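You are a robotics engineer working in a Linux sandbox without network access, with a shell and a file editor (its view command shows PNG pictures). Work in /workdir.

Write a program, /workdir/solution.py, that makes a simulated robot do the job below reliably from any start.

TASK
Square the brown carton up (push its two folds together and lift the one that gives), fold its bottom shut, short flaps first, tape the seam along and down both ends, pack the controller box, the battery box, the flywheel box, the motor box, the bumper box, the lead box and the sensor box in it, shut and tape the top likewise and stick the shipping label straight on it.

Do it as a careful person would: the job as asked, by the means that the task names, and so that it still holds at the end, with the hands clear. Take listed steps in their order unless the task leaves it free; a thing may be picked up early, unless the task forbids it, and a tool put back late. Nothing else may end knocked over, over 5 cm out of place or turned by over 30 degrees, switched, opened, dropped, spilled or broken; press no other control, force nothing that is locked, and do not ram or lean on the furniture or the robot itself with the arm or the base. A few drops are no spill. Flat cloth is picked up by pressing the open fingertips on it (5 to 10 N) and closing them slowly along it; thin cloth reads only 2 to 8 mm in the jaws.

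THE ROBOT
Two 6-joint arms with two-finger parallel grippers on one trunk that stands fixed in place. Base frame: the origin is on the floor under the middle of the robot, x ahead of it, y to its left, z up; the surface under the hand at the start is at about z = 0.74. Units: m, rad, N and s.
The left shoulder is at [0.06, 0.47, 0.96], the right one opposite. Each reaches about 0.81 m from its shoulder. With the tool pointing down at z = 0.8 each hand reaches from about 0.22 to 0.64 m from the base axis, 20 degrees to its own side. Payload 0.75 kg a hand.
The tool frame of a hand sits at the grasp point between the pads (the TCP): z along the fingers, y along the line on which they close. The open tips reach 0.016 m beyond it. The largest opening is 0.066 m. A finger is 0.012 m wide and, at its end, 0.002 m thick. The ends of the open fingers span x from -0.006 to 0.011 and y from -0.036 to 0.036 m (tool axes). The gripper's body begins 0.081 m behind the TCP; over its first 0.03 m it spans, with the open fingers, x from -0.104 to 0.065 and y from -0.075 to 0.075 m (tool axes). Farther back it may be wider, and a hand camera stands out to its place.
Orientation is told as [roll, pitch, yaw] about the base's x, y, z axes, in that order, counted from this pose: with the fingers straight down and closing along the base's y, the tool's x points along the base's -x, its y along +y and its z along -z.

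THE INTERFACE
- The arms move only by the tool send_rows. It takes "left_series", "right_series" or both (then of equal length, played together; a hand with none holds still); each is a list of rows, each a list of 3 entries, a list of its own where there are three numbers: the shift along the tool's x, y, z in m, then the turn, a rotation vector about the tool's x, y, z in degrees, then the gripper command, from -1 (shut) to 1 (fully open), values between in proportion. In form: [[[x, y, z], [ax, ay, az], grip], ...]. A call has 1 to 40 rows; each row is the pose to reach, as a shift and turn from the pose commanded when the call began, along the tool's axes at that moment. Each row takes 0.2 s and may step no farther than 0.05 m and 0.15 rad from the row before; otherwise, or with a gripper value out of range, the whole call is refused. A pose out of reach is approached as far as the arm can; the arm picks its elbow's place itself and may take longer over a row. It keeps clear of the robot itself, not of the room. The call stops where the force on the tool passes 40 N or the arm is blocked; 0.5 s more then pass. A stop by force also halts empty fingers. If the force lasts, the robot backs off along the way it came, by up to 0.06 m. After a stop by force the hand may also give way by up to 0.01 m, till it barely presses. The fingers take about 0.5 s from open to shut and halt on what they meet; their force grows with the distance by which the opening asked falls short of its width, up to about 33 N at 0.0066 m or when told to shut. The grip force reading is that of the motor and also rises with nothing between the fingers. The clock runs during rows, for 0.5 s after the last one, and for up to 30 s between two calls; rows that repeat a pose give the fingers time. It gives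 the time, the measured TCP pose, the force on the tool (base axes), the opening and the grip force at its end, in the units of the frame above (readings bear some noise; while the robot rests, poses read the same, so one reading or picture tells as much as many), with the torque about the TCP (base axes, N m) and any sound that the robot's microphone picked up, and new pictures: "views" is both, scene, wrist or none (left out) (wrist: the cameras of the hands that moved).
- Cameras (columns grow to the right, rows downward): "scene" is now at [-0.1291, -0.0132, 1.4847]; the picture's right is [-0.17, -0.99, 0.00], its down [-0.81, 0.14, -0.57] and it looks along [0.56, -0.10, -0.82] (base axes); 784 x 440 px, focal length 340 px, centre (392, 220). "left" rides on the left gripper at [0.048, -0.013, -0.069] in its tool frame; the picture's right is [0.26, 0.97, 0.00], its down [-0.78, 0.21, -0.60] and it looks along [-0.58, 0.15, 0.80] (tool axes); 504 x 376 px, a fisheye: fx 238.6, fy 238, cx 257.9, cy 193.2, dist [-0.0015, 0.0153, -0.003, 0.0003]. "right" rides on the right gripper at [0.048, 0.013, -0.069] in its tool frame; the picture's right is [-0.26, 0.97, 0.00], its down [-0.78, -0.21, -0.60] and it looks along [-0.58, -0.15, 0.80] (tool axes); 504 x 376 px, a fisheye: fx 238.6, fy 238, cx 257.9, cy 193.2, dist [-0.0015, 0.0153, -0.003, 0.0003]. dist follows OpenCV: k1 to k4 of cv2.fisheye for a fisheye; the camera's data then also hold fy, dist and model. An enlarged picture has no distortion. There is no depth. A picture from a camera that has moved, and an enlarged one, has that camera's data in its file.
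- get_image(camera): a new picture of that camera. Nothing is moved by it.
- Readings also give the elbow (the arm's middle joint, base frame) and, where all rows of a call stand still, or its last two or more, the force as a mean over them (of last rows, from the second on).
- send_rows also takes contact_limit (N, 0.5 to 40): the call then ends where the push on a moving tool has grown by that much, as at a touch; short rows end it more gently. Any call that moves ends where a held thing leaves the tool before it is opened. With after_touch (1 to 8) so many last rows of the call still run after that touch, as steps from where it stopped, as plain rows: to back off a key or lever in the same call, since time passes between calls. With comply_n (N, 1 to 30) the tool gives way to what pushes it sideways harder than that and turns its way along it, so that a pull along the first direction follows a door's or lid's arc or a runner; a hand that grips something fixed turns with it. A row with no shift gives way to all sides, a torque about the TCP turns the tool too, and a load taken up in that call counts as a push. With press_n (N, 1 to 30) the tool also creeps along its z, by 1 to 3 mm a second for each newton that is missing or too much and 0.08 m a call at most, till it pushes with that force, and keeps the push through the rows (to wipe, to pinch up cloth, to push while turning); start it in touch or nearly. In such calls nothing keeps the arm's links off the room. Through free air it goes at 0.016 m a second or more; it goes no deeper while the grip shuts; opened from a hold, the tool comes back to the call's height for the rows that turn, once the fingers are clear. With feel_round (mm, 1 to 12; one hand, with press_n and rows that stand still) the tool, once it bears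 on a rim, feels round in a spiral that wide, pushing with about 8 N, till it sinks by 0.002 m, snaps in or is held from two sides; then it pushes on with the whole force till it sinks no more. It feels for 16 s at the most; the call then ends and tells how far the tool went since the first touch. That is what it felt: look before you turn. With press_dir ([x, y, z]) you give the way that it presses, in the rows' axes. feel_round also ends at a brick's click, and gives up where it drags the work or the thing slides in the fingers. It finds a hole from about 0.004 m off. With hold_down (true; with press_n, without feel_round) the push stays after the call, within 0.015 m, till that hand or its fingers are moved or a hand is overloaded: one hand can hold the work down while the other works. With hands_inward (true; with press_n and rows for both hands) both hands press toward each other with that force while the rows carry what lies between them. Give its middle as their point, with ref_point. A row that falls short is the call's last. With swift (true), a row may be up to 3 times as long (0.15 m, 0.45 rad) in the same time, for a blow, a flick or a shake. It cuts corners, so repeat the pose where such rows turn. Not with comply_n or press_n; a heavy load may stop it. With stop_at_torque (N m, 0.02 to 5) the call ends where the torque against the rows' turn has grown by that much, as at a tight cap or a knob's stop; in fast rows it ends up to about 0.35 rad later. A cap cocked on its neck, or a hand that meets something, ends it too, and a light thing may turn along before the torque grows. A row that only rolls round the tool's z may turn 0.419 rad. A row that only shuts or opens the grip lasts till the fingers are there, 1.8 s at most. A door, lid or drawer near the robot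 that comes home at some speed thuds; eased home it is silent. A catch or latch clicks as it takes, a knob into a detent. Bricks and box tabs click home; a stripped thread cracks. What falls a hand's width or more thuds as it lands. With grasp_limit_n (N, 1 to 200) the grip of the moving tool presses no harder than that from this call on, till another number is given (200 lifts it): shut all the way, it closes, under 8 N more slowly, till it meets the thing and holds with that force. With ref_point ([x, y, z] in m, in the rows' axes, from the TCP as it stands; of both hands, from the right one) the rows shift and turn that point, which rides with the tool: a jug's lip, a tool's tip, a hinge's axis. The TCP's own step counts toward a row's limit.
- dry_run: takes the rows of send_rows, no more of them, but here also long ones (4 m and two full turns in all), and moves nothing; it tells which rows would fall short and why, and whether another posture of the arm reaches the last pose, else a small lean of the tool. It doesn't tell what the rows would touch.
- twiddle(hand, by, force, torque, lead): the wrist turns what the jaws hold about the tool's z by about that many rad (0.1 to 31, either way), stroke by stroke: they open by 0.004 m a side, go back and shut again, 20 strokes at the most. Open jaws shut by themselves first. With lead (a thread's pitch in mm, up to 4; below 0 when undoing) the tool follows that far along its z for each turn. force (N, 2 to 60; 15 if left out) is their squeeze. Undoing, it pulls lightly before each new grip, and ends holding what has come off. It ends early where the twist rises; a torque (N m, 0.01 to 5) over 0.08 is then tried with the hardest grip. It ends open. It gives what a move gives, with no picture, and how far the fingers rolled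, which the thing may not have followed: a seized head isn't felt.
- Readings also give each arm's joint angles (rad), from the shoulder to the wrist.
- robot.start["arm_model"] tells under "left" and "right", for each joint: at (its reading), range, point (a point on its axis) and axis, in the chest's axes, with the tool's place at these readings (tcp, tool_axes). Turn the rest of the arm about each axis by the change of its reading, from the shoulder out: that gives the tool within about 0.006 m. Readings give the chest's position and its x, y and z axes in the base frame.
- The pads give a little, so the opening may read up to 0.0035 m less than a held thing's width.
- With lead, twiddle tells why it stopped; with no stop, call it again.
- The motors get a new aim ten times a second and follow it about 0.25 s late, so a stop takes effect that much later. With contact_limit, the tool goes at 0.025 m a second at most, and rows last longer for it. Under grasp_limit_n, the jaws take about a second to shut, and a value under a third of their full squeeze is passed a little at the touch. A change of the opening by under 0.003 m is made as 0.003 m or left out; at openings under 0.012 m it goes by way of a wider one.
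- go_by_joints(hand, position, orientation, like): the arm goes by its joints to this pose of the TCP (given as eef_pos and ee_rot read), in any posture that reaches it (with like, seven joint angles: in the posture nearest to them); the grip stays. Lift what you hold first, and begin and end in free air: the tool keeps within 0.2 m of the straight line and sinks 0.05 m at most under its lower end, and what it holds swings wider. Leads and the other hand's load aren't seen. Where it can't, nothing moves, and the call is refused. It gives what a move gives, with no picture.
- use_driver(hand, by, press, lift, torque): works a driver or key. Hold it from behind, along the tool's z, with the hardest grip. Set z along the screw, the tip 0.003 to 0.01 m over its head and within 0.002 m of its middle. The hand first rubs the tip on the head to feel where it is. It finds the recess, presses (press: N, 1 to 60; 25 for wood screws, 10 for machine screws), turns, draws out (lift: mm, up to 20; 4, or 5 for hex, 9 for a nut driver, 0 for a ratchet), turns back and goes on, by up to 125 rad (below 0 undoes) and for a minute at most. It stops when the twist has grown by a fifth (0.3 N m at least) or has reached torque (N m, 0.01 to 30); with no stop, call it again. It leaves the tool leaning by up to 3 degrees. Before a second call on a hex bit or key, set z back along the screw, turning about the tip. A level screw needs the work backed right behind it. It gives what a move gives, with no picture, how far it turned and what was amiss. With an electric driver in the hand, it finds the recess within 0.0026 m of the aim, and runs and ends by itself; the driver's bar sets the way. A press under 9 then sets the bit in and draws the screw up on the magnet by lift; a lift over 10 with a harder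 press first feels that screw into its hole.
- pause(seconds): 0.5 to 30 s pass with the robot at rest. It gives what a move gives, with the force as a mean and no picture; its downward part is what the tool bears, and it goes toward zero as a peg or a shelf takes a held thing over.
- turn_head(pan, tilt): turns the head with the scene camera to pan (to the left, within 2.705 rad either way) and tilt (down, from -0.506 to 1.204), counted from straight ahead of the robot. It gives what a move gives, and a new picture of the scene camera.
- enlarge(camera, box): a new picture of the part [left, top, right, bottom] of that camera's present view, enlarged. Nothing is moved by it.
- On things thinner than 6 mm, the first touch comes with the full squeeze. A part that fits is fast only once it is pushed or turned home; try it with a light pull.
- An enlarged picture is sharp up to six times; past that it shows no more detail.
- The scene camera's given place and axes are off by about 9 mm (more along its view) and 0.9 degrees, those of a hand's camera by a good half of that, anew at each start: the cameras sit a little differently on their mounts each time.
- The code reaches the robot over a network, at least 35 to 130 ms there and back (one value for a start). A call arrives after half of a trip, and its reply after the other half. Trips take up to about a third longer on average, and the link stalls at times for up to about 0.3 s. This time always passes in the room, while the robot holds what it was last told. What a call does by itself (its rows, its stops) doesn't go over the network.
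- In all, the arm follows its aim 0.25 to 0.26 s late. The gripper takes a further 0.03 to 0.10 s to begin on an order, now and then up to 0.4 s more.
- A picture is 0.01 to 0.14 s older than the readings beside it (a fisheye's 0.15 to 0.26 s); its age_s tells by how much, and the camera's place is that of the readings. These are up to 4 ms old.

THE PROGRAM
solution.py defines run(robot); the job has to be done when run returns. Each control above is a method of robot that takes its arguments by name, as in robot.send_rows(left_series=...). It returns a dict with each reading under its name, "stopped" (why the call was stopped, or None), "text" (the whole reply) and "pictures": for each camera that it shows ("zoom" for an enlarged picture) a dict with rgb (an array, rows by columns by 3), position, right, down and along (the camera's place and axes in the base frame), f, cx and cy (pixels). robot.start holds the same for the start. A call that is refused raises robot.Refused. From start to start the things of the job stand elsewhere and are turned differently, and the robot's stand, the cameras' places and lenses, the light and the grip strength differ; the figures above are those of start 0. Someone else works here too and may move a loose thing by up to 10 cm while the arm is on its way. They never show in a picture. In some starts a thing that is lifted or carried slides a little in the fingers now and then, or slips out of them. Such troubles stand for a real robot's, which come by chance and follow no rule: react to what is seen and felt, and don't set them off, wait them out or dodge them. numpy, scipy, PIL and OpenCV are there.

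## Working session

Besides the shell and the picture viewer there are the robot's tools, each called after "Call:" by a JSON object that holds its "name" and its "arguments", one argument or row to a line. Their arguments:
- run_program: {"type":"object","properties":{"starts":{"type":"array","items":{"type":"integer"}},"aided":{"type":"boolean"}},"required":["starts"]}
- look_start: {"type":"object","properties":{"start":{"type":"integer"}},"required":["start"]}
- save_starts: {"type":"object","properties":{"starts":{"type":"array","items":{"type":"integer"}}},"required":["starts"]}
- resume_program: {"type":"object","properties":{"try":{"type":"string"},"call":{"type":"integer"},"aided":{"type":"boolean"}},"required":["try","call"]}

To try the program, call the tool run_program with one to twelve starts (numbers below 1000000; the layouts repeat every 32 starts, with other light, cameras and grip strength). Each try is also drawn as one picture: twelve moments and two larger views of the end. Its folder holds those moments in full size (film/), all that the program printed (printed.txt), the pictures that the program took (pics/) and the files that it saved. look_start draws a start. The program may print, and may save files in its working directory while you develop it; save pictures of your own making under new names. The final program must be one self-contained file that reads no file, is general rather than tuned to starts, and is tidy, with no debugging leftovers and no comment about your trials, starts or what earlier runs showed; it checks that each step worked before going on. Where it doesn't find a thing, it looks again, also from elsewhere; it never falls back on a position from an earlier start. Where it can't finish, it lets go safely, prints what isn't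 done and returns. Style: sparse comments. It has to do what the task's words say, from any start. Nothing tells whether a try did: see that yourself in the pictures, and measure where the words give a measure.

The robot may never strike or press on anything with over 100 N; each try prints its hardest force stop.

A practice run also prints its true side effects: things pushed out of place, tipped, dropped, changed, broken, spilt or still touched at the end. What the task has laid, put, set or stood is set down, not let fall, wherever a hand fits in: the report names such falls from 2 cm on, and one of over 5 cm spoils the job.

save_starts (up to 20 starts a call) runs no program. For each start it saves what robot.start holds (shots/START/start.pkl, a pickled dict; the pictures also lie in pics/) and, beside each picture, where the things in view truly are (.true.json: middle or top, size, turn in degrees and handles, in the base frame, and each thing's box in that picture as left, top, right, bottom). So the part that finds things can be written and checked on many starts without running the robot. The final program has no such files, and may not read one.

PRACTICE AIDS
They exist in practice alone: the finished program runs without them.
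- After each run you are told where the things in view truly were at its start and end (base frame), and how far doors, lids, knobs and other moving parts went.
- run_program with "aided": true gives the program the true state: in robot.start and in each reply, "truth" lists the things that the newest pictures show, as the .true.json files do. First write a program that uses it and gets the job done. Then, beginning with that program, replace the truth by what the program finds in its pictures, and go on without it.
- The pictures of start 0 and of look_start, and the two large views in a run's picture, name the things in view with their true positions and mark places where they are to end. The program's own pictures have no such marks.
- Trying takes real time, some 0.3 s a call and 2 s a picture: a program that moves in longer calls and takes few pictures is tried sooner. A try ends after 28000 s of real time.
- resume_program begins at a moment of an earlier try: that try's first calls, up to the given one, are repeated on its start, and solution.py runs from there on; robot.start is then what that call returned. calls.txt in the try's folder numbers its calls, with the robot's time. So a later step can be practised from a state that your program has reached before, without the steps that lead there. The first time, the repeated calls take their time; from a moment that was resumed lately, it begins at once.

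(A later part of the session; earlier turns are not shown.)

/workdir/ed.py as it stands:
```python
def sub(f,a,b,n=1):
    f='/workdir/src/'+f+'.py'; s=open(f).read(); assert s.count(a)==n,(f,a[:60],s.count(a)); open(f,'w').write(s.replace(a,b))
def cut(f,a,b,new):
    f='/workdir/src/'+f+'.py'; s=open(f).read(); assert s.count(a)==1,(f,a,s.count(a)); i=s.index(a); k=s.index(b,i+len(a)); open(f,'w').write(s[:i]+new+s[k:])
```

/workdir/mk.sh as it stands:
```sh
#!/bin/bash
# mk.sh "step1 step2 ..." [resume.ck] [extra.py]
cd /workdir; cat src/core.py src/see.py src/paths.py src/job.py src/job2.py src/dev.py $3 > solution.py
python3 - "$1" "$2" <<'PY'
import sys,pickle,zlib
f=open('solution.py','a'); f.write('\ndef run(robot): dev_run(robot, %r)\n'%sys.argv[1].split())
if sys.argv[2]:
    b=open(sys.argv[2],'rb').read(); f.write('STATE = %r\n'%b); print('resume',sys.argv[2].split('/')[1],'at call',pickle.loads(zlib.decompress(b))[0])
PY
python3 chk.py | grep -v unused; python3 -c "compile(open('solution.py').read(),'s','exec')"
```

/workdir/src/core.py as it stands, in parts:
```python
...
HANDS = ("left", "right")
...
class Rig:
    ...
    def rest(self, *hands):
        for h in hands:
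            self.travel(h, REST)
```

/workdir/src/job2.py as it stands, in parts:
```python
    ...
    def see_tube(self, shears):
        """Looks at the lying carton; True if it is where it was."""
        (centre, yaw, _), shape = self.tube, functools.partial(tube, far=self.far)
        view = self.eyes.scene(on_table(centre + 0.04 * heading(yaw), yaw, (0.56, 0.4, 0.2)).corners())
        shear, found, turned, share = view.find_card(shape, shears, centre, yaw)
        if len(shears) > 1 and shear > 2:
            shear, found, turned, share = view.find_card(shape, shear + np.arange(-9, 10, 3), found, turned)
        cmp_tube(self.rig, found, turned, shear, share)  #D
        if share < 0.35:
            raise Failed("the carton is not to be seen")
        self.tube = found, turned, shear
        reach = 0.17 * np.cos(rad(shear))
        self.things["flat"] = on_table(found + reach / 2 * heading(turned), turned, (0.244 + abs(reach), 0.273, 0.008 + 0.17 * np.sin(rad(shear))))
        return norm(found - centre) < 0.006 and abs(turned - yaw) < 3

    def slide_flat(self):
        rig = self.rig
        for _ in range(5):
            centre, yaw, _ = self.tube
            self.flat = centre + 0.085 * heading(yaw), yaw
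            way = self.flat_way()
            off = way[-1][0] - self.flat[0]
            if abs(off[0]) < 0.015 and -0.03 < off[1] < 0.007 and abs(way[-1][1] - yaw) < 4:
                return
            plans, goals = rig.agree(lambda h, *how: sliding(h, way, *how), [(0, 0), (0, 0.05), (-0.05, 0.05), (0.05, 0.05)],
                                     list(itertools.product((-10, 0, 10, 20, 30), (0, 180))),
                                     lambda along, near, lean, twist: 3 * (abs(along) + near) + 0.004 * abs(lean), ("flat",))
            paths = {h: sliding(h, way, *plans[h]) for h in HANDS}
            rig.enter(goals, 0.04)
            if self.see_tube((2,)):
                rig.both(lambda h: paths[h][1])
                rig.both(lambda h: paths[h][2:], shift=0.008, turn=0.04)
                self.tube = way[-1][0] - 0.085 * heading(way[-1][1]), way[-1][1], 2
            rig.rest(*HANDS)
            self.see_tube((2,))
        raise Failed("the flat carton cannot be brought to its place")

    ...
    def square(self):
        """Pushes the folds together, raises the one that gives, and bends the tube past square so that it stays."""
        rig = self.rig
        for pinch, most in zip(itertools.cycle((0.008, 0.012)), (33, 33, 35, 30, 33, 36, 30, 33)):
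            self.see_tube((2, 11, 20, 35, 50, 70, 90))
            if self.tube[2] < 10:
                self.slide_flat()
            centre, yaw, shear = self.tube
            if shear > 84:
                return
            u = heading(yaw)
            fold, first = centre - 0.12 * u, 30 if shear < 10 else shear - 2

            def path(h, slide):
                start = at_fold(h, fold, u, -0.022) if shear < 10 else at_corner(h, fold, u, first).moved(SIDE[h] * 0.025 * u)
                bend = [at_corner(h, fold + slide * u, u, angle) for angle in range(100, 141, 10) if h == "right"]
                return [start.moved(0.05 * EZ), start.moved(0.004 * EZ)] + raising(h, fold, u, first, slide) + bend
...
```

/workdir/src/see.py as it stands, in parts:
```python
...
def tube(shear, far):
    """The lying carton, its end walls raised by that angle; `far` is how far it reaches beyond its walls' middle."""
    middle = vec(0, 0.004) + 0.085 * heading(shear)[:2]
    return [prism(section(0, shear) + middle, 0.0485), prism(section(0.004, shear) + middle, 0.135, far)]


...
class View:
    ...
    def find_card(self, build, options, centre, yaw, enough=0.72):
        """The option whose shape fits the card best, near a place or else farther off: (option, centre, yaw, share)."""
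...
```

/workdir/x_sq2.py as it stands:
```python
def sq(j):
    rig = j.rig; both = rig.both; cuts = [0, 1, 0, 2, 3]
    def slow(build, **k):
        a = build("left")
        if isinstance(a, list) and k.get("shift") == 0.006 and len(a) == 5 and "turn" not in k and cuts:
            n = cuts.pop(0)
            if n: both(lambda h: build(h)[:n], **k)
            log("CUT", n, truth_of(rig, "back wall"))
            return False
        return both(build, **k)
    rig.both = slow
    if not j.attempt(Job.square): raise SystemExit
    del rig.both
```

Call:
{"name": "run_program", "arguments": {
  "starts": [144,103,105,154,155,156],
  "aided": true
}}

```text
start 144: the program ran to its end; ended at 959 s after 380 calls; force stops 0; side effects: none; picture: runs/156_start144/film.png
truly, at the start (base frame, m): brown carton middle [0.43, 0.028, 0.742], turned -87.0 degrees; controller box middle [0.382, 0.239, 0.752], turned 6.0 degrees; brown carton inside top [0.386, 0.025, 0.828], turned -87.0 degrees; battery box middle [0.265, 0.237, 0.756], turned 140.0 degrees; flywheel box middle [0.482, 0.298, 0.75], turned -176.0 degrees; motor box middle [0.438, 0.459, 0.759], turned 129.0 degrees; bumper box middle [0.573, 0.382, 0.754], turned 130.0 degrees; lead box middle [0.569, 0.287, 0.753], turned -131.0 degrees; sensor box middle [0.308, 0.329, 0.751], turned 23.0 degrees; shipping label middle [0.667, -0.217, 0.815], turned -88.0 degrees; brown carton left bottom flap middle [0.338, 0.058, 0.749], turned to 0.0 degrees (shut 90.0, open 0.0); brown carton front bottom flap middle [0.336, 0.023, 0.742], turned to 0.0 degrees (shut 90.0, open 0.0); brown carton left wall middle [0.428, 0.063, 0.749], turned to 2.0 degrees (shut 90.0, open 0.0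); brown carton back bottom flap middle [0.347, -0.147, 0.752], turned to 0.0 degrees (shut 90.0, open 0.0); brown carton left top flap middle [0.518, 0.069, 0.749], turned to 0.0 degrees (shut 90.0, open 0.0); brown carton back wall middle [0.44, -0.141, 0.752], turned to 178.0 degrees (shut 90.0, open 0.0)
truly, at the end (base frame, m): brown carton middle [0.255, -0.075, 0.876], turned -77.0 degrees; controller box middle [0.316, 0.525, 0.752], turned -180.0 degrees; brown carton inside top [0.339, -0.055, 0.921], turned -77.0 degrees; battery box middle [0.319, 0.435, 0.756], turned 0.0 degrees; flywheel box middle [0.482, 0.298, 0.75], turned -176.0 degrees; motor box middle [0.438, 0.459, 0.759], turned 129.0 degrees; bumper box middle [0.573, 0.382, 0.754], turned 130.0 degrees; lead box middle [0.569, 0.287, 0.753], turned -131.0 degrees; sensor box middle [0.308, 0.329, 0.751], turned 23.0 degrees; shipping label middle [0.667, -0.217, 0.815], turned -88.0 degrees; red tape gun middle [0.41, -0.362, 0.769], turned -2.0 degrees; brown carton right bottom flap middle [0.367, -0.173, 0.966], turned to -1.3 degrees (shut 90.0, open 0.0); brown carton right wall middle [0.367, -0.172, 0.876], turned to 90.8 degrees (shut 90.0, open 0.0)
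truly, parts that move: brown carton left bottom flap turns from 90 (shut) to 0 (open) degrees: 0 at the start, -0.6 to 0.2 on the way, 0.1 at the end; brown carton front bottom flap turns from 90 (shut) to 0 (open) degrees: 0 at the start, 0 to 1.2 on the way, 1 at the end; brown carton left wall turns from 90 (shut) to 0 (open) degrees: 2 at the start, 2 to 98.4 on the way, 90.8 at the end; brown carton back bottom flap turns from 90 (shut) to 0 (open) degrees: 0 at the start, -0.3 to 0.1 on the way, -0.3 at the end; brown carton left top flap turns from 90 (shut) to 0 (open) degrees: 0 at the start, -0.1 to 0 on the way, 0 at the end; brown carton back wall turns from 90 (shut) to 0 (open) degrees: 178 at the start, 45 to 178 on the way, 89.2 at the end; brown carton right bottom flap turns from 90 (shut) to 0 (open) degrees: -0 at the start, -1.3 to 0.4 on the way, -1.3 at the end; brown carton front top flap turns from 90 (shut) to 0 (open) degrees: 0 at the start, 0 to 0.6 on the way, 0.4 at the end
Trouble: the flat carton cannot be brought to its place.
Trouble: the flat carton cannot be brought to its place.
Trouble: the flat carton cannot be brought to its place.

start 103: the program ran to its end; ended at 636 s after 265 calls; force stops 0; side effects: none; picture: runs/156_start103/film.png
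truly, at the start (base frame, m): brown carton middle [0.467, 0.045, 0.742], turned -90.0 degrees; controller box middle [0.527, 0.411, 0.752], turned 75.0 degrees; brown carton inside top [0.422, 0.045, 0.828], turned -90.0 degrees; battery box middle [0.318, 0.339, 0.756], turned -111.0 degrees; flywheel box middle [0.687, 0.157, 0.75], turned -78.0 degrees; motor box middle [0.431, 0.338, 0.759], turned -42.0 degrees; bumper box middle [0.568, 0.209, 0.754], turned 19.0 degrees; lead box middle [0.658, -0.143, 0.753], turned -175.0 degrees; sensor box middle [0.439, 0.256, 0.751], turned -141.0 degrees; shipping label middle [0.717, -0.24, 0.815], turned -90.0 degrees; brown carton back bottom flap middle [0.373, -0.125, 0.752], turned to 0.0 degrees (shut 90.0, open 0.0); brown carton front bottom flap middle [0.373, 0.045, 0.742], turned to 0.0 degrees (shut 90.0, open 0.0); brown carton left bottom flap middle [0.377, 0.08, 0.749], turned to 0.0 degrees (shut 90.0, open 0.0); brown carton back wall middle [0.467, -0.125, 0.752], turned to 178.0 degrees (shut 90.0, open 0.0); brown carton left wall middle [0.467, 0.08, 0.749], turned to 2.0 degrees (shut 90.0, open 0.0); brown carton left top flap middle [0.557, 0.08, 0.749], turned to 0.0 degrees (shut 90.0, open 0.0)
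truly, at the end (base frame, m): brown carton middle [0.303, -0.069, 0.876], turned -75.0 degrees; controller box middle [0.527, 0.411, 0.752], turned 75.0 degrees; brown carton inside top [0.387, -0.047, 0.921], turned -75.0 degrees; battery box middle [0.318, 0.339, 0.756], turned -111.0 degrees; flywheel box middle [0.654, 0.212, 0.75], turned -79.0 degrees; motor box middle [0.431, 0.338, 0.759], turned -42.0 degrees; bumper box middle [0.568, 0.209, 0.754], turned 19.0 degrees; lead box middle [0.478, 0.528, 0.753], turned -179.0 degrees; sensor box middle [0.373, 0.529, 0.751], turned -88.0 degrees; shipping label middle [0.717, -0.24, 0.815], turned -90.0 degrees; red tape gun middle [0.486, -0.358, 0.769], turned 5.0 degrees; brown carton right bottom flap middle [0.418, -0.163, 0.966], turned to 0.4 degrees (shut 90.0, open 0.0); brown carton right wall middle [0.418, -0.163, 0.876], turned to 91.0 degrees (shut 90.0, open 0.0)
truly, parts that move: brown carton back bottom flap turns from 90 (shut) to 0 (open) degrees: 0 at the start, -0.3 to 0.1 on the way, -0.3 at the end; brown carton front bottom flap turns from 90 (shut) to 0 (open) degrees: 0 at the start, 0 to 1.3 on the way, 1.1 at the end; brown carton left bottom flap turns from 90 (shut) to 0 (open) degrees: 0 at the start, -1.1 to 2.4 on the way, -1.1 at the end; brown carton back wall turns from 90 (shut) to 0 (open) degrees: 178 at the start, 45 to 178 on the way, 89 at the end; brown carton left wall turns from 90 (shut) to 0 (open) degrees: 2 at the start, 2 to 96.3 on the way, 91 at the end; brown carton left top flap turns from 90 (shut) to 0 (open) degrees: 0 at the start, 0 to 0.2 on the way, 0.2 at the end; brown carton back top flap turns from 90 (shut) to 0 (open) degrees: 0 at the start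, -1.4 to 0 on the way, -0.8 at the end; brown carton right bottom flap turns from 90 (shut) to 0 (open) degrees: -0 at the start, -0.1 to 0.9 on the way, 0.4 at the end

start 105: the program ran to its end; ended at 559 s after 226 calls; force stops 0; side effects: none; picture: runs/156_start105/film.png
truly, at the start (base frame, m): brown carton middle [0.319, 0.164, 0.742], turned -85.0 degrees; controller box middle [0.518, 0.5, 0.752], turned 121.0 degrees; brown carton inside top [0.274, 0.159, 0.828], turned -85.0 degrees; battery box middle [0.389, 0.356, 0.756], turned 129.0 degrees; flywheel box middle [0.526, 0.343, 0.75], turned -22.0 degrees; motor box middle [0.411, 0.508, 0.759], turned -99.0 degrees; bumper box middle [0.552, 0.252, 0.754], turned 54.0 degrees; lead box middle [0.531, 0.135, 0.753], turned -45.0 degrees; sensor box middle [0.287, 0.433, 0.751], turned 73.0 degrees; shipping label middle [0.706, -0.189, 0.815], turned -83.0 degrees; brown carton back bottom flap middle [0.241, -0.014, 0.752], turned to 0.0 degrees (shut 90.0, open 0.0); brown carton back wall middle [0.335, -0.005, 0.752], turned to 178.0 degrees (shut 90.0, open 0.0); brown carton back top flap middle [0.428, 0.003, 0.752], turned to 0.0 degrees (shut 90.0, open 0.0); brown carton front bottom flap middle [0.225, 0.155, 0.742], turned to 0.0 degrees (shut 90.0, open 0.0); brown carton left bottom flap middle [0.226, 0.19, 0.749], turned to 0.0 degrees (shut 90.0, open 0.0); brown carton left wall middle [0.315, 0.199, 0.749], turned to 2.0 degrees (shut 90.0, open 0.0)
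truly, at the end (base frame, m): brown carton middle [0.261, -0.077, 0.876], turned -76.0 degrees; controller box middle [0.518, 0.5, 0.752], turned 121.0 degrees; brown carton inside top [0.345, -0.055, 0.921], turned -76.0 degrees; battery box middle [0.389, 0.356, 0.756], turned 129.0 degrees; flywheel box middle [0.526, 0.343, 0.75], turned -22.0 degrees; motor box middle [0.41, 0.512, 0.759], turned -95.0 degrees; bumper box middle [0.304, 0.565, 0.754], turned 179.0 degrees; lead box middle [0.449, 0.431, 0.753], turned 0.0 degrees; sensor box middle [0.287, 0.433, 0.751], turned 73.0 degrees; shipping label middle [0.706, -0.189, 0.815], turned -83.0 degrees; brown carton right bottom flap middle [0.375, -0.174, 0.966], turned to -1.2 degrees (shut 90.0, open 0.0); red tape gun middle [0.459, -0.34, 0.769], turned -15.0 degrees; brown carton right wall middle [0.375, -0.173, 0.876], turned to 90.0 degrees (shut 90.0, open 0.0)
truly, parts that move: brown carton back bottom flap turns from 90 (shut) to 0 (open) degrees: 0 at the start, -0.2 to 0.1 on the way, -0.2 at the end; brown carton back wall turns from 90 (shut) to 0 (open) degrees: 178 at the start, 45 to 178 on the way, 90 at the end; brown carton back top flap turns from 90 (shut) to 0 (open) degrees: 0 at the start, -1.1 to 0 on the way, -0.5 at the end; brown carton front bottom flap turns from 90 (shut) to 0 (open) degrees: 0 at the start, 0 to 1.3 on the way, 1 at the end; brown carton left bottom flap turns from 90 (shut) to 0 (open) degrees: 0 at the start, -0.8 to 0.9 on the way, -0.3 at the end; brown carton left wall turns from 90 (shut) to 0 (open) degrees: 2 at the start, 2 to 97.6 on the way, 90 at the end; brown carton left top flap turns from 90 (shut) to 0 (open) degrees: 0 at the start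, 0 to 0.3 on the way, 0.3 at the end; brown carton front top flap turns from 90 (shut) to 0 (open) degrees: 0 at the start, 0 to 0.8 on the way, 0.6 at the end

start 154: the program ran to its end; ended at 729 s after 325 calls; force stops 0; side effects: none; picture: runs/156_start154/film.png
truly, at the start (base frame, m): brown carton middle [0.354, 0.021, 0.742], turned -85.0 degrees; controller box middle [0.487, 0.222, 0.752], turned -86.0 degrees; brown carton inside top [0.31, 0.017, 0.828], turned -85.0 degrees; battery box middle [0.536, 0.445, 0.756], turned 109.0 degrees; flywheel box middle [0.588, -0.041, 0.75], turned -57.0 degrees; motor box middle [0.334, 0.335, 0.759], turned 46.0 degrees; bumper box middle [0.353, 0.248, 0.754], turned -108.0 degrees; lead box middle [0.587, 0.11, 0.753], turned 27.0 degrees; sensor box middle [0.611, 0.297, 0.751], turned -77.0 degrees; shipping label middle [0.73, -0.216, 0.815], turned -94.0 degrees; brown carton back wall middle [0.368, -0.149, 0.752], turned to 178.0 degrees (shut 90.0, open 0.0); brown carton back bottom flap middle [0.274, -0.156, 0.752], turned to 0.0 degrees (shut 90.0, open 0.0); brown carton back top flap middle [0.461, -0.141, 0.752], turned to 0.0 degrees (shut 90.0, open 0.0); brown carton front bottom flap middle [0.261, 0.013, 0.742], turned to 0.0 degrees (shut 90.0, open 0.0); brown carton left wall middle [0.351, 0.056, 0.749], turned to 2.0 degrees (shut 90.0, open 0.0); brown carton left bottom flap middle [0.262, 0.049, 0.749], turned to 0.0 degrees (shut 90.0, open 0.0)
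truly, at the end (base frame, m): brown carton middle [0.262, -0.067, 0.876], turned -75.0 degrees; controller box middle [0.418, 0.42, 0.752], turned -180.0 degrees; brown carton inside top [0.346, -0.044, 0.921], turned -75.0 degrees; battery box middle [0.536, 0.445, 0.756], turned 109.0 degrees; flywheel box middle [0.428, 0.507, 0.75], turned -89.0 degrees; motor box middle [0.334, 0.335, 0.759], turned 46.0 degrees; bumper box middle [0.326, 0.509, 0.754], turned -179.0 degrees; lead box middle [0.452, 0.328, 0.753], turned -180.0 degrees; sensor box middle [0.611, 0.297, 0.751], turned -77.0 degrees; shipping label middle [0.73, -0.216, 0.815], turned -94.0 degrees; brown carton right bottom flap middle [0.378, -0.162, 0.966], turned to -0.8 degrees (shut 90.0, open 0.0); red tape gun middle [0.494, -0.343, 0.769], turned 18.0 degrees; brown carton right wall middle [0.378, -0.162, 0.876], turned to 90.1 degrees (shut 90.0, open 0.0)
truly, parts that move: brown carton back wall turns from 90 (shut) to 0 (open) degrees: 178 at the start, 45 to 178 on the way, 89.9 at the end; brown carton back bottom flap turns from 90 (shut) to 0 (open) degrees: 0 at the start, -0.6 to 0.1 on the way, -0.6 at the end; brown carton back top flap turns from 90 (shut) to 0 (open) degrees: 0 at the start, -1.6 to 0 on the way, -0.6 at the end; brown carton front bottom flap turns from 90 (shut) to 0 (open) degrees: 0 at the start, -1.1 to 1.7 on the way, -1.1 at the end; brown carton left wall turns from 90 (shut) to 0 (open) degrees: 2 at the start, 2 to 98.2 on the way, 90.1 at the end; brown carton left bottom flap turns from 90 (shut) to 0 (open) degrees: 0 at the start, -0.7 to 0.6 on the way, 0.5 at the end; brown carton left top flap turns from 90 (shut) to 0 (open) degrees: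 0 at the start, 0 to 0.2 on the way, 0.2 at the end; brown carton front top flap turns from 90 (shut) to 0 (open) degrees: 0 at the start, 0 to 0.9 on the way, 0.7 at the end

start 155: the program ran to its end; ended at 1279 s after 538 calls; force stops 0; side effects: none; picture: runs/156_start155/film.png
truly, at the start (base frame, m): brown carton middle [0.355, -0.084, 0.742], turned -77.0 degrees; controller box middle [0.325, 0.167, 0.752], turned 179.0 degrees; brown carton inside top [0.312, -0.094, 0.828], turned -77.0 degrees; battery box middle [0.429, 0.226, 0.756], turned 13.0 degrees; flywheel box middle [0.571, 0.002, 0.75], turned -104.0 degrees; motor box middle [0.373, 0.308, 0.759], turned 87.0 degrees; bumper box middle [0.541, 0.116, 0.754], turned -10.0 degrees; lead box middle [0.585, -0.143, 0.753], turned 87.0 degrees; sensor box middle [0.561, 0.243, 0.751], turned 36.0 degrees; shipping label middle [0.666, -0.418, 0.815], turned -70.0 degrees; brown carton front bottom flap middle [0.264, -0.105, 0.742], turned to 0.0 degrees (shut 90.0, open 0.0); brown carton left wall middle [0.347, -0.049, 0.749], turned to 2.0 degrees (shut 90.0, open 0.0); brown carton left bottom flap middle [0.26, -0.07, 0.749], turned to 0.0 degrees (shut 90.0, open 0.0); brown carton back wall middle [0.394, -0.249, 0.752], turned to 178.0 degrees (shut 90.0, open 0.0); brown carton back bottom flap middle [0.303, -0.27, 0.752], turned to 0.0 degrees (shut 90.0, open 0.0); brown carton left top flap middle [0.435, -0.029, 0.749], turned to 0.0 degrees (shut 90.0, open 0.0)
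truly, at the end (base frame, m): brown carton middle [0.394, -0.067, 0.742], turned -90.0 degrees; controller box middle [0.325, 0.39, 0.752], turned -180.0 degrees; brown carton inside top [0.349, -0.068, 0.828], turned -90.0 degrees; battery box middle [0.491, 0.375, 0.756], turned 180.0 degrees; flywheel box middle [0.327, 0.235, 0.75], turned -91.0 degrees; motor box middle [0.373, 0.308, 0.759], turned 87.0 degrees; bumper box middle [0.462, 0.301, 0.754], turned 0.0 degrees; lead box middle [0.442, 0.224, 0.753], turned 179.0 degrees; sensor box middle [0.561, 0.243, 0.751], turned 36.0 degrees; shipping label middle [0.666, -0.418, 0.815], turned -70.0 degrees; red tape gun middle [0.409, -0.47, 0.769], turned 3.0 degrees; brown carton right bottom flap middle [0.305, -0.272, 0.756], turned to 0.0 degrees (shut 90.0, open 0.0); brown carton right wall middle [0.395, -0.272, 0.756], turned to 9.8 degrees (shut 90.0, open 0.0); brown carton back bottom flap middle [0.301, -0.235, 0.775], turned to 0.0 degrees (shut 90.0, open 0.0); brown carton back wall middle [0.395, -0.235, 0.775], turned to 170.2 degrees (shut 90.0, open 0.0)
truly, parts that move: brown carton front bottom flap turns from 90 (shut) to 0 (open) degrees: 0 at the start, 0 to 0.7 on the way, 0.5 at the end; brown carton left wall turns from 90 (shut) to 0 (open) degrees: 2 at the start, 2 to 61.7 on the way, 9.8 at the end; brown carton left bottom flap turns from 90 (shut) to 0 (open) degrees: 0 at the start, -0.2 to 0 on the way, -0.1 at the end; brown carton back wall turns from 90 (shut) to 0 (open) degrees: 178 at the start, 118.3 to 178 on the way, 170.2 at the end; brown carton back bottom flap turns from 90 (shut) to 0 (open) degrees: 0 at the start, 0 to 0 on the way, 0 at the end; brown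 carton left top flap turns from 90 (shut) to 0 (open) degrees: 0 at the start, -0.2 to 0 on the way, -0.2 at the end; brown carton front top flap turns from 90 (shut) to 0 (open) degrees: 0 at the start, 0 to 0.6 on the way, 0.4 at the end; brown carton back top flap turns from 90 (shut) to 0 (open) degrees: 0 at the start, 0 to 0 on the way, 0 at the end
Trouble: the flat carton cannot be brought to its place.
Trouble: the flat carton cannot be brought to its place.
Trouble: the flat carton cannot be brought to its place.
Trouble: the flat carton cannot be brought to its place.

start 156: the program ran to its end; ended at 912 s after 462 calls; force stops 0; side effects: none; picture: runs/156_start156/film.png
truly, at the start (base frame, m): brown carton middle [0.369, -0.042, 0.742], turned -84.0 degrees; controller box middle [0.64, 0.081, 0.752], turned -69.0 degrees; brown carton inside top [0.325, -0.046, 0.828], turned -84.0 degrees; battery box middle [0.514, 0.128, 0.756], turned 137.0 degrees; flywheel box middle [0.413, 0.227, 0.75], turned 33.0 degrees; motor box middle [0.465, 0.354, 0.759], turned -173.0 degrees; bumper box middle [0.569, 0.286, 0.754], turned 107.0 degrees; lead box middle [0.586, -0.096, 0.753], turned -88.0 degrees; sensor box middle [0.299, 0.215, 0.751], turned -72.0 degrees; shipping label middle [0.705, -0.376, 0.815], turned -85.0 degrees; brown carton left bottom flap middle [0.276, -0.017, 0.749], turned to 0.0 degrees (shut 90.0, open 0.0); brown carton front bottom flap middle [0.276, -0.052, 0.742], turned to 0.0 degrees (shut 90.0, open 0.0); brown carton left wall middle [0.366, -0.007, 0.749], turned to 2.0 degrees (shut 90.0, open 0.0); brown carton left top flap middle [0.455, 0.003, 0.749], turned to 0.0 degrees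 (shut 90.0, open 0.0); brown carton back bottom flap middle [0.295, -0.221, 0.752], turned to 0.0 degrees (shut 90.0, open 0.0); brown carton back wall middle [0.388, -0.21, 0.752], turned to 178.0 degrees (shut 90.0, open 0.0)
truly, at the end (base frame, m): brown carton middle [0.27, -0.078, 0.876], turned -75.0 degrees; controller box middle [0.414, 0.239, 0.752], turned -179.0 degrees; brown carton inside top [0.354, -0.055, 0.921], turned -75.0 degrees; battery box middle [0.336, 0.328, 0.756], turned 0.0 degrees; flywheel box middle [0.325, 0.418, 0.75], turned -89.0 degrees; motor box middle [0.465, 0.354, 0.759], turned -173.0 degrees; bumper box middle [0.569, 0.286, 0.754], turned 107.0 degrees; lead box middle [0.43, 0.437, 0.753], turned -179.0 degrees; sensor box middle [0.299, 0.215, 0.751], turned -72.0 degrees; shipping label middle [0.705, -0.376, 0.815], turned -85.0 degrees; red tape gun middle [0.444, -0.549, 0.769], turned 12.0 degrees; brown carton right bottom flap middle [0.386, -0.174, 0.966], turned to -1.3 degrees (shut 90.0, open 0.0); brown carton right wall middle [0.386, -0.173, 0.876], turned to 90.1 degrees (shut 90.0, open 0.0)
truly, parts that move: brown carton left bottom flap turns from 90 (shut) to 0 (open) degrees: 0 at the start, -0.2 to 1.5 on the way, 0.5 at the end; brown carton front bottom flap turns from 90 (shut) to 0 (open) degrees: 0 at the start, 0 to 1 on the way, 0.9 at the end; brown carton left wall turns from 90 (shut) to 0 (open) degrees: 2 at the start, 2 to 98.3 on the way, 90.1 at the end; brown carton left top flap turns from 90 (shut) to 0 (open) degrees: 0 at the start, -0.2 to 0 on the way, -0.1 at the end; brown carton back bottom flap turns from 90 (shut) to 0 (open) degrees: 0 at the start, -0.3 to 0.1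 on the way, -0.3 at the end; brown carton back wall turns from 90 (shut) to 0 (open) degrees: 178 at the start, 45 to 178 on the way, 89.9 at the end; brown carton right bottom flap turns from 90 (shut) to 0 (open) degrees: -0 at the start, -1.9 to 0.2 on the way, -1.3 at the end; brown carton front top flap turns from 90 (shut) to 0 (open) degrees: 0 at the start, 0 to 0.6 on the way, 0.5 at the end
Trouble: the two hands find no posture for their work.
Trouble: the two hands find no posture for their work.
```

```bash
cd /workdir && python3 /tmp/sq.py 156 | cut -c1-120; grep -E "CUT|FAIL|wide|DONE" runs/156_*/log.txt | cut -d/ -f2- | cut -c5-130 | sed 's/.log.txt//' | tr '\n' ';' | cut -c1-3000; echo; cat runs/156_*/log.txt | grep -E "^   tube \[" | sed -E 's/.*shear ([-0-9]+) share ([0-9.]+) err \[ *([-0-9.]+) +([-0-9.]+) *\] (\S+) (\S+) (\S+)/\1 \2 \3 \4 \6 \7/' | awk '$3*$3+$4*$4>250 || ($1-$6)^2>100'
```

```text
156/103 1 t 2.7 2.4 n 5 gave 21/29 16 end 27/33 22 ap0.423 w172 T 133.5  -> 16.0
156/105 1 t 2.7 3.7 n 5 gave 17/22 17 end 25/32 24 ap0.423 w172 T 132.7  -> 16.7
156/144 1 t 0.1 2.2 n 4 gave 16/23 15 end 24/34 21 ap0.422 w173 T 134.0  -> 6.8
156/144 2 t 1.0 -0.3 n 5 gave 15/22 10 end 26/33 22 ap0.423 w172 T 132.4  -> 18.8
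156/154 1 t 0.3 2.3 n 5 gave 22/30 19 end 26/34 24 ap0.424 w172 T 131.8  -> 16.6
156/155 1 t -0.9 2.2 n 5 gave 19/24 17 end 28/34 23 ap0.420 w172 T 133.8  -> 5.1
156/155 2 t -0.3 -0.2 n 5 gave 13/16 10 end 27/32 24 ap0.421 w171 T 134.4  -> 7.4
156/155 3 t 0.5 -0.6 n 7 gave 14/20 11 end 29/35 26 ap0.420 w172 T 133.6  -> 3.4
156/155 4 t -0.5 0.7 n 5 gave 15/21 9 end 26/32 21 ap0.422 w171 T 135.2  -> 9.8
156/156 1 t 1.3 1.5 n 5 gave 21/27 17 end 26/33 22 ap0.422 w172 T 133.7  -> 4.5
156/156 2 t -0.3 0.0 n 6 gave 15/21 9 end 28/35 25 ap0.422 w171 T 132.8  -> 7.0
156/156 3 t 0.7 0.3 n 6 gave 14/20 10 end 27/34 26 ap0.423 w172 T 132.3  -> 3.6
156/156 4 t -0.1 -0.5 n 4 gave 13/17 10 end 24/30 19 ap0.423 w171 T 133.7  -> 10.0
156/156 5 t 0.4 0.3 n 5 gave 16/19 11 end 27/34 23 ap0.422 w171 T 132.5  -> 13.8
start103:CUT 0 133.5;start103:   wide 0.51 0.94 2;start103:CUT 1 133.3;start103:CUT 0 138.6;start103:CUT 2 121.9;start103:CUT 3 111.3;start103:DONE;start105:   wide 0.59 0.59 0;start105:CUT 0 132.7;start105:   wide 0.45 0.94 13;start105:CUT 1 130.7;start105:CUT 0 135.7;start105:   wide 0.7 0.7 0;start105:CUT 2 117.1;start105:CUT 3 108.6;start105:   wide 0.7 0.7 0;start105:DONE;start144:CUT 0 134.0;start144:   wide 0.71 0.83 2;start144:FAIL #199 square:1843>slide_flat:1806 Failed('the flat carton cannot be brought to its place');start144:FAIL #239 square:1843>slide_flat:1806 Failed('the flat carton cannot be brought to its place');start144:FAIL #281 square:1843>slide_flat:1806 Failed('the flat carton cannot be brought to its place');start144:CUT 1 124.1;start144:   wide 0.39 0.89 12;start144:CUT 0 139.6;start144:CUT 2 118.5;start144:CUT 3 109.1;start144:DONE;start154:   wide 0.62 0.63 0;start154:CUT 0 131.8;start154:   wide 0.41 0.94 10;start154:CUT 1 130.5;start154:CUT 0 137.3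;start154:CUT 2 119.6;start154:CUT 3 109.3;start154:DONE;start155:CUT 0 133.8;start155:CUT 1 125.5;start155:   wide 0.69 0.7 0;start155:   wide 0.66 0.67 0;start155:CUT 0 133.6;start155:CUT 2 118.3;start155:   wide 0.66 0.66 0;start155:   wide 0.67 0.67 0;start155:   wide 0.68 0.68 0;start155:   wide 0.66 0.67 0;start155:   wide 0.68 0.68 0;start155:   wide 0.66 0.66 0;start155:   wide 0.68 0.68 0;start155:   wide 0.66 0.66 0;start155:   wide 0.69 0.68 0;start155:   wide 0.66 0.66 0;start155:FAIL #414 square:1843>slide_flat:1806 Failed('the flat carton cannot be brought to its place');start155:   wide 0.66 0.66 0;start155:   wide 0.66 0.66 0;start155:   wide 0.69 0.69 0;start155:   wide 0.65 0.65 0;start155:   wide 0.67 0.67 0;start155:   wide 0.66 0.66 0;start155:   wide 0.67 0.67 0;start155:   wide 0.66 0.66 0;start155:   wide 0.69 0.69 0;start155:   wide 0.65 0.65 0;start155:FAIL #454 square:1843>slide_flat:1806 Failed('the flat carton cannot be brought to its place');start155:   wide 0.67 0.67 0;start155:   wide 0.65 0.65 0;start155:   wide 0.68 0.68 0;start155:   wide 0.66 0.66 0;start155:   wide 0.68 0.68 0;start155:   wide 0.66 0.66 0;start155:   wide 0.68 0.68 0;start155:   wide 0.65 0.66 0;start155:   wide 0.69 0.69 0;start155:   wide 0.66 0.66 0;start155:FAIL #494 square:1843>slide_flat:1806 Failed('the flat carton cannot be brought to its place');start155:   wide 0.67 0.67 0;start155:   wide 0.67 0.67 0;start155:   wide 0.68 0.68 0;start155:   wide 0.65 0.66 0;start155:   wide 0.68 0.68 0;start155:   wide 0.66 0.66 0;start155:   wide 0.68 0.69 0;start155:   wide 0.66 0.66 0;start155:   wide 0.67 0.67 0;start155:   wide 0.66 0.66 0;start155:FAIL #534 square:1843>slide_flat:1806 Failed('the flat carton cannot be brought to its place');start156:CUT 0 133.7;start156:CUT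 1 127.3;start156:CUT 0 132.3;start156:CUT 2 116.6;start156:   wide 0.56 0.86 25;start156:   wide 0.53 0.53 0;start156:CUT 3 107.0;start156:FAIL #400 square:1857>agree:522 Cramped('the two hands find no

20 0.95 16. -2. 2.0 16.9
20 0.94 16. -3. 2.0 16.9
2 0.80 21. 0. 2.0 6.8
2 0.80 21. 1. 2.0 6.8
2 0.79 20. 0. 2.0 6.8
2 0.79 20. 1. 2.0 6.8
2 0.81 21. 0. 2.0 6.8
2 0.81 21. 0. 2.0 6.8
2 0.81 21. 0. 2.0 6.8
2 0.81 21. 1. 2.0 6.8
2 0.80 21. 1. 2.0 6.8
2 0.80 21. 1. 2.0 6.8
2 0.80 21. 0. 2.0 6.8
2 0.81 21. 0. 2.0 6.8
2 0.79 20. 1. 2.0 6.8
2 0.81 21. 0. 2.0 6.8
2 0.80 17. -0. 2.0 6.8
```

```bash
cd /workdir && grep -A14 -m1 "CUT 0" runs/156_start144/log.txt | cut -c1-150; echo; grep -A12 -m1 "CUT 2" runs/156_start155/log.txt | cut -c1-150; echo; grep -A12 -m1 "CUT 3" runs/156_start156/log.txt | cut -c1-150; grep -A22 -m1 "FAIL" runs/156_start156/log.txt | cut -c1-150; sed -n '/^def sliding/,/^def at_fold/p' src/paths.py; sed -n '/def flat_way/,+24p' src/job.py
```

```text
CUT 0 134.0
   wide 0.71 0.83 2
   tube [ 0.388 -0.015] -88 shear 2 share 0.83 err [13. -1.] 2 2.0 6.8
agree 1.85 {'left': (0, 0, 10, 0), 'right': (0, 0, 0, 0)}
   tube [ 0.396 -0.014] -90 shear 2 share 0.80 err [21.  0.] 0 2.0 6.8
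   tube [ 0.388 -0.015] -88 shear 2 share 0.81 err [13. -1.] 2 2.0 6.8
agree 1.85 {'left': (0, 0, 10, 0), 'right': (0, 0, 0, 0)}
   tube [ 0.396 -0.013] -90 shear 2 share 0.80 err [21.  1.] 0 2.0 6.8
   tube [ 0.388 -0.015] -88 shear 2 share 0.82 err [13. -1.] 2 2.0 6.8
agree 1.85 {'left': (0, 0, 10, 0), 'right': (0, 0, 0, 0)}
   tube [ 0.395 -0.014] -90 shear 2 share 0.79 err [20.  0.] 0 2.0 6.8
   tube [ 0.388 -0.015] -88 shear 2 share 0.81 err [13. -1.] 2 2.0 6.8
agree 1.85 {'left': (0, 0, 10, 0), 'right': (0, 0, 0, 0)}
   tube [ 0.395 -0.013] -90 shear 2 share 0.79 err [20.  1.] 0 2.0 6.8
   tube [ 0.388 -0.015] -88 shear 2 share 0.82 err [13. -1.] 2 2.0 6.8

CUT 2 118.3
   tube [ 0.393 -0.066] -89 shear 8 share 0.93 err [-1.  2.] 1 2.0 9.8
agree 1.82 {'left': (0, 0, 20, 0), 'right': (0, 0, 0, 0)}
   wide 0.66 0.66 0
   tube [ 0.408 -0.065] -89 shear 2 share 0.66 err [14.  3.] 1 2.0 9.8
   wide 0.67 0.67 0
   tube [ 0.407 -0.074] -88 shear 2 share 0.67 err [13. -6.] 2 2.0 9.8
agree 1.8 {'left': (0, 0, 20, 0), 'right': (0, 0, 0, 0)}
   wide 0.68 0.68 0
   tube [ 0.409 -0.065] -89 shear 2 share 0.68 err [15.  3.] 1 2.0 9.8
   wide 0.66 0.67 0
   tube [ 0.407 -0.074] -88 shear 2 share 0.66 err [13. -6.] 2 2.0 9.8
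agree 1.8 {'left': (0, 0, 20, 0), 'right': (0, 0, 0, 0)}

CUT 3 107.0
   tube [ 0.398 -0.072] -90 shear 14 share 0.94 err [-1.  1.] 0 2.0 13.8
FAIL #400 square:1857>agree:522 Cramped('the two hands find no posture for their work')
   tube [ 0.4   -0.073] -89 shear 11 share 0.93 err [1. 0.] 1 2.0 13.8
FAIL #405 square:1857>agree:522 Cramped('the two hands find no posture for their work')
   gun share 1.00 (array([4., 4.]), 1)
   gun share 1.00 (array([4., 4.]), 1)
gun #417 t=791 r tip[ 0.404 -0.462  0.752] e[ 3. -1.  0.] r[ 0.  0. -0.] F[-3.  0.  2.] w21.8
   tube [ 0.399 -0.072] -90 shear 14 share 0.98 err [-0.  1.] 0 2.0 13.8
agree 1.67 {'left': (np.float64(0.03),), 'right': (np.float64(0.03),)}
   tube [ 0.399 -0.072] -90 shear 14 share 0.98 err [-0.  1.] 0 2.0 13.8
gives True 0.0058 144.0
   T back wall=89
FAIL #400 square:1857>agree:522 Cramped('the two hands find no posture for their work')
   tube [ 0.4   -0.073] -89 shear 11 share 0.93 err [1. 0.] 1 2.0 13.8
FAIL #405 square:1857>agree:522 Cramped('the two hands find no posture for their work')
   gun share 1.00 (array([4., 4.]), 1)
   gun share 1.00 (array([4., 4.]), 1)
gun #417 t=791 r tip[ 0.404 -0.462  0.752] e[ 3. -1.  0.] r[ 0.  0. -0.] F[-3.  0.  2.] w21.8
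   tube [ 0.399 -0.072] -90 shear 14 share 0.98 err [-0.  1.] 0 2.0 13.8
agree 1.67 {'left': (np.float64(0.03),), 'right': (np.float64(0.03),)}
   tube [ 0.399 -0.072] -90 shear 14 share 0.98 err [-0.  1.] 0 2.0 13.8
gives True 0.0058 144.0
   T back wall=89
   T back wall=45
bent #441 t=853 r tip[ 0.4   -0.117  0.852] e[2. 1. 9.] r[ 1. -0. -0.] F[-2. -7.  9.] w0.0
   tube [ 0.401 -0.086] -89 shear 90 share 0.92 err [-1.  2.] 0 90.5 90.5
CK sq #446 t=869
   tube [ 0.401 -0.086] -89 shear 90 share 0.92 err [-1.  2.] 0 90.5 90.5
agree 1.62 {'left': (15, 90), 'right': (15, 90)}
   tube [ 0.4   -0.086] -89 shear 90 share 0.89 err [-2.  2.] 0 90.5 90.5
pinch #456 t=893 l tip[0.302 0.035 0.881] e[ 0.  0. -2.] r[ 0.  0. -0.] F[0. 3. 2.] w2.5
pinch #456 t=893 r tip[ 0.307 -0.207  0.881] e[ 0.  2. -2.] r[0. 1. 0.] F[-1. -3.  2.] w2.6
stood #457 t=900 l tip[0.371 0.081 0.976] e[ 1. -0.  5.] r[-1. -0. -0.] F[ 5. -7.  8.] w2.5
stood #457 t=900 r tip[ 0.434 -0.155  0.98 ] e[ 1. -1.  9.] r[ 1. -1. -0.] F[3. 3. 1.] w2.6
CK stand_up #461 t=912
def sliding(h, places, along, near, lean, twist):
    """Fingertips on top of the flat carton, to either side of a point near its middle; they take it through these places."""
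    def pose(centre, yaw, up=0.0, force=0.0):
        outward, middle = SIDE[h] * heading(yaw), centre + along * heading(yaw) + near * heading(yaw - 90)
        return tip_at(middle + 0.12 * outward + (0.014 + up) * EZ, leant(outward, lean, twist), 0.04, -force * EZ)

    return [pose(*places[0], 0.07), pose(*places[0], 0.01), *(pose(*place, 0, 9) for place in places), pose(*places[-1]), pose(*places[-1], 0.05)]


def at_fold(h, fold, u, squeeze, lift=0.0, up=0.0):
    def flat_way(self):
        """The places through which the flat carton goes to where it is opened, with room for a hand beside the gun."""
        (start, yaw), (goal, turned) = self.flat, self.station("open")
        needs = (0.0, (0.43, 0.29, 0)), (0.205, (0.1, 0.11, 0))
        while any(tool.gap(on_table(goal + along * heading(turned), turned, size)) < 0 for tool in self.tools() for along, size in needs):
            goal = goal + vec(-0.001, 0.005, 0)
        y = max(start[1], goal[1])
        return [(start, yaw), (vec(start[0], y, TABLE), yaw), (vec(goal[0], y, TABLE), turned), (goal, turned)]

    def work_room(self):
        """The parts of the table that the carton and the hands will need."""
        room = [on_table(*self.station(name), BODY + (0.07, 0.07, 0)) for name in STATIONS if name != "open"]
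        if self.carton:
            return room
        way = self.flat_way()
        centre, yaw = way[-1]
        return room + [on_table(centre - 0.25 * heading(yaw), yaw, (0.12, 0.15, 0.1))] + [on_table(*place, (0.43, 0.3, 0.1)) for place in way]

    def parking(self, name, room):
        """Spots outside the room, those with the most space round them and in easy reach first."""
        (near, left), spots = self.edges, []
        others = [self.things[k] for k in self.unpacked if k != name]
        for centre in cuboid(np.arange(near + 0.05, 0.68, 0.015), np.arange(0.06, min(left - 0.04, 0.58), 0.015), (0,)):
            reach = norm(centre[:2] - shoulder("left")[:2])
            for yaw in (0, 90) if reach < 0.58 else (0, -25) if reach < 0.67 else ():
```

```bash
cd /workdir && python3 - <<'E'
from ed import *
sub('job2',"""        if len(shears) > 1 and shear > 2:
            shear, found, turned, share = view.find_card(shape, shear + np.arange(-9, 10, 3), found, turned)""",
"""        if len(shears) > 1 and (shear > 2 or share < 0.93):
            shear, found, turned, share = view.find_card(shape, range(max(shear - 9, 2), shear + 10, 3), found, turned)""")
sub('job2',"""            centre, yaw, _ = self.tube
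            self.flat = centre + 0.085""","""            centre, yaw, shear = self.tube
            self.flat = centre + 0.085""")
sub('job2',"""            if self.see_tube((2,)):""","""            if self.see_tube((shear,)):""")
sub('job2',"""way[-1][1], 2
            rig.rest(*HANDS)
            self.see_tube((2,))""","""way[-1][1], shear
            rig.rest(*HANDS)
            self.see_tube((2, 11))""")
sub('job2',"""            if self.tube[2] < 10:
                self.slide_flat()""","""            if self.tube[2] < 18:
                self.slide_flat()""")
E
./mk.sh "calibrate survey clear sq stand_up" "" x_sq2.py; ./mk.sh "sq" runs/156_start155/clear.ck x_sq2.py
```

```text
undefined self top
resume 156_start155 at call 209
undefined self top
```

```bash
cd /workdir && ./mk.sh "calibrate survey clear sq stand_up" "" x_sq2.py
```

```text
undefined self top
```

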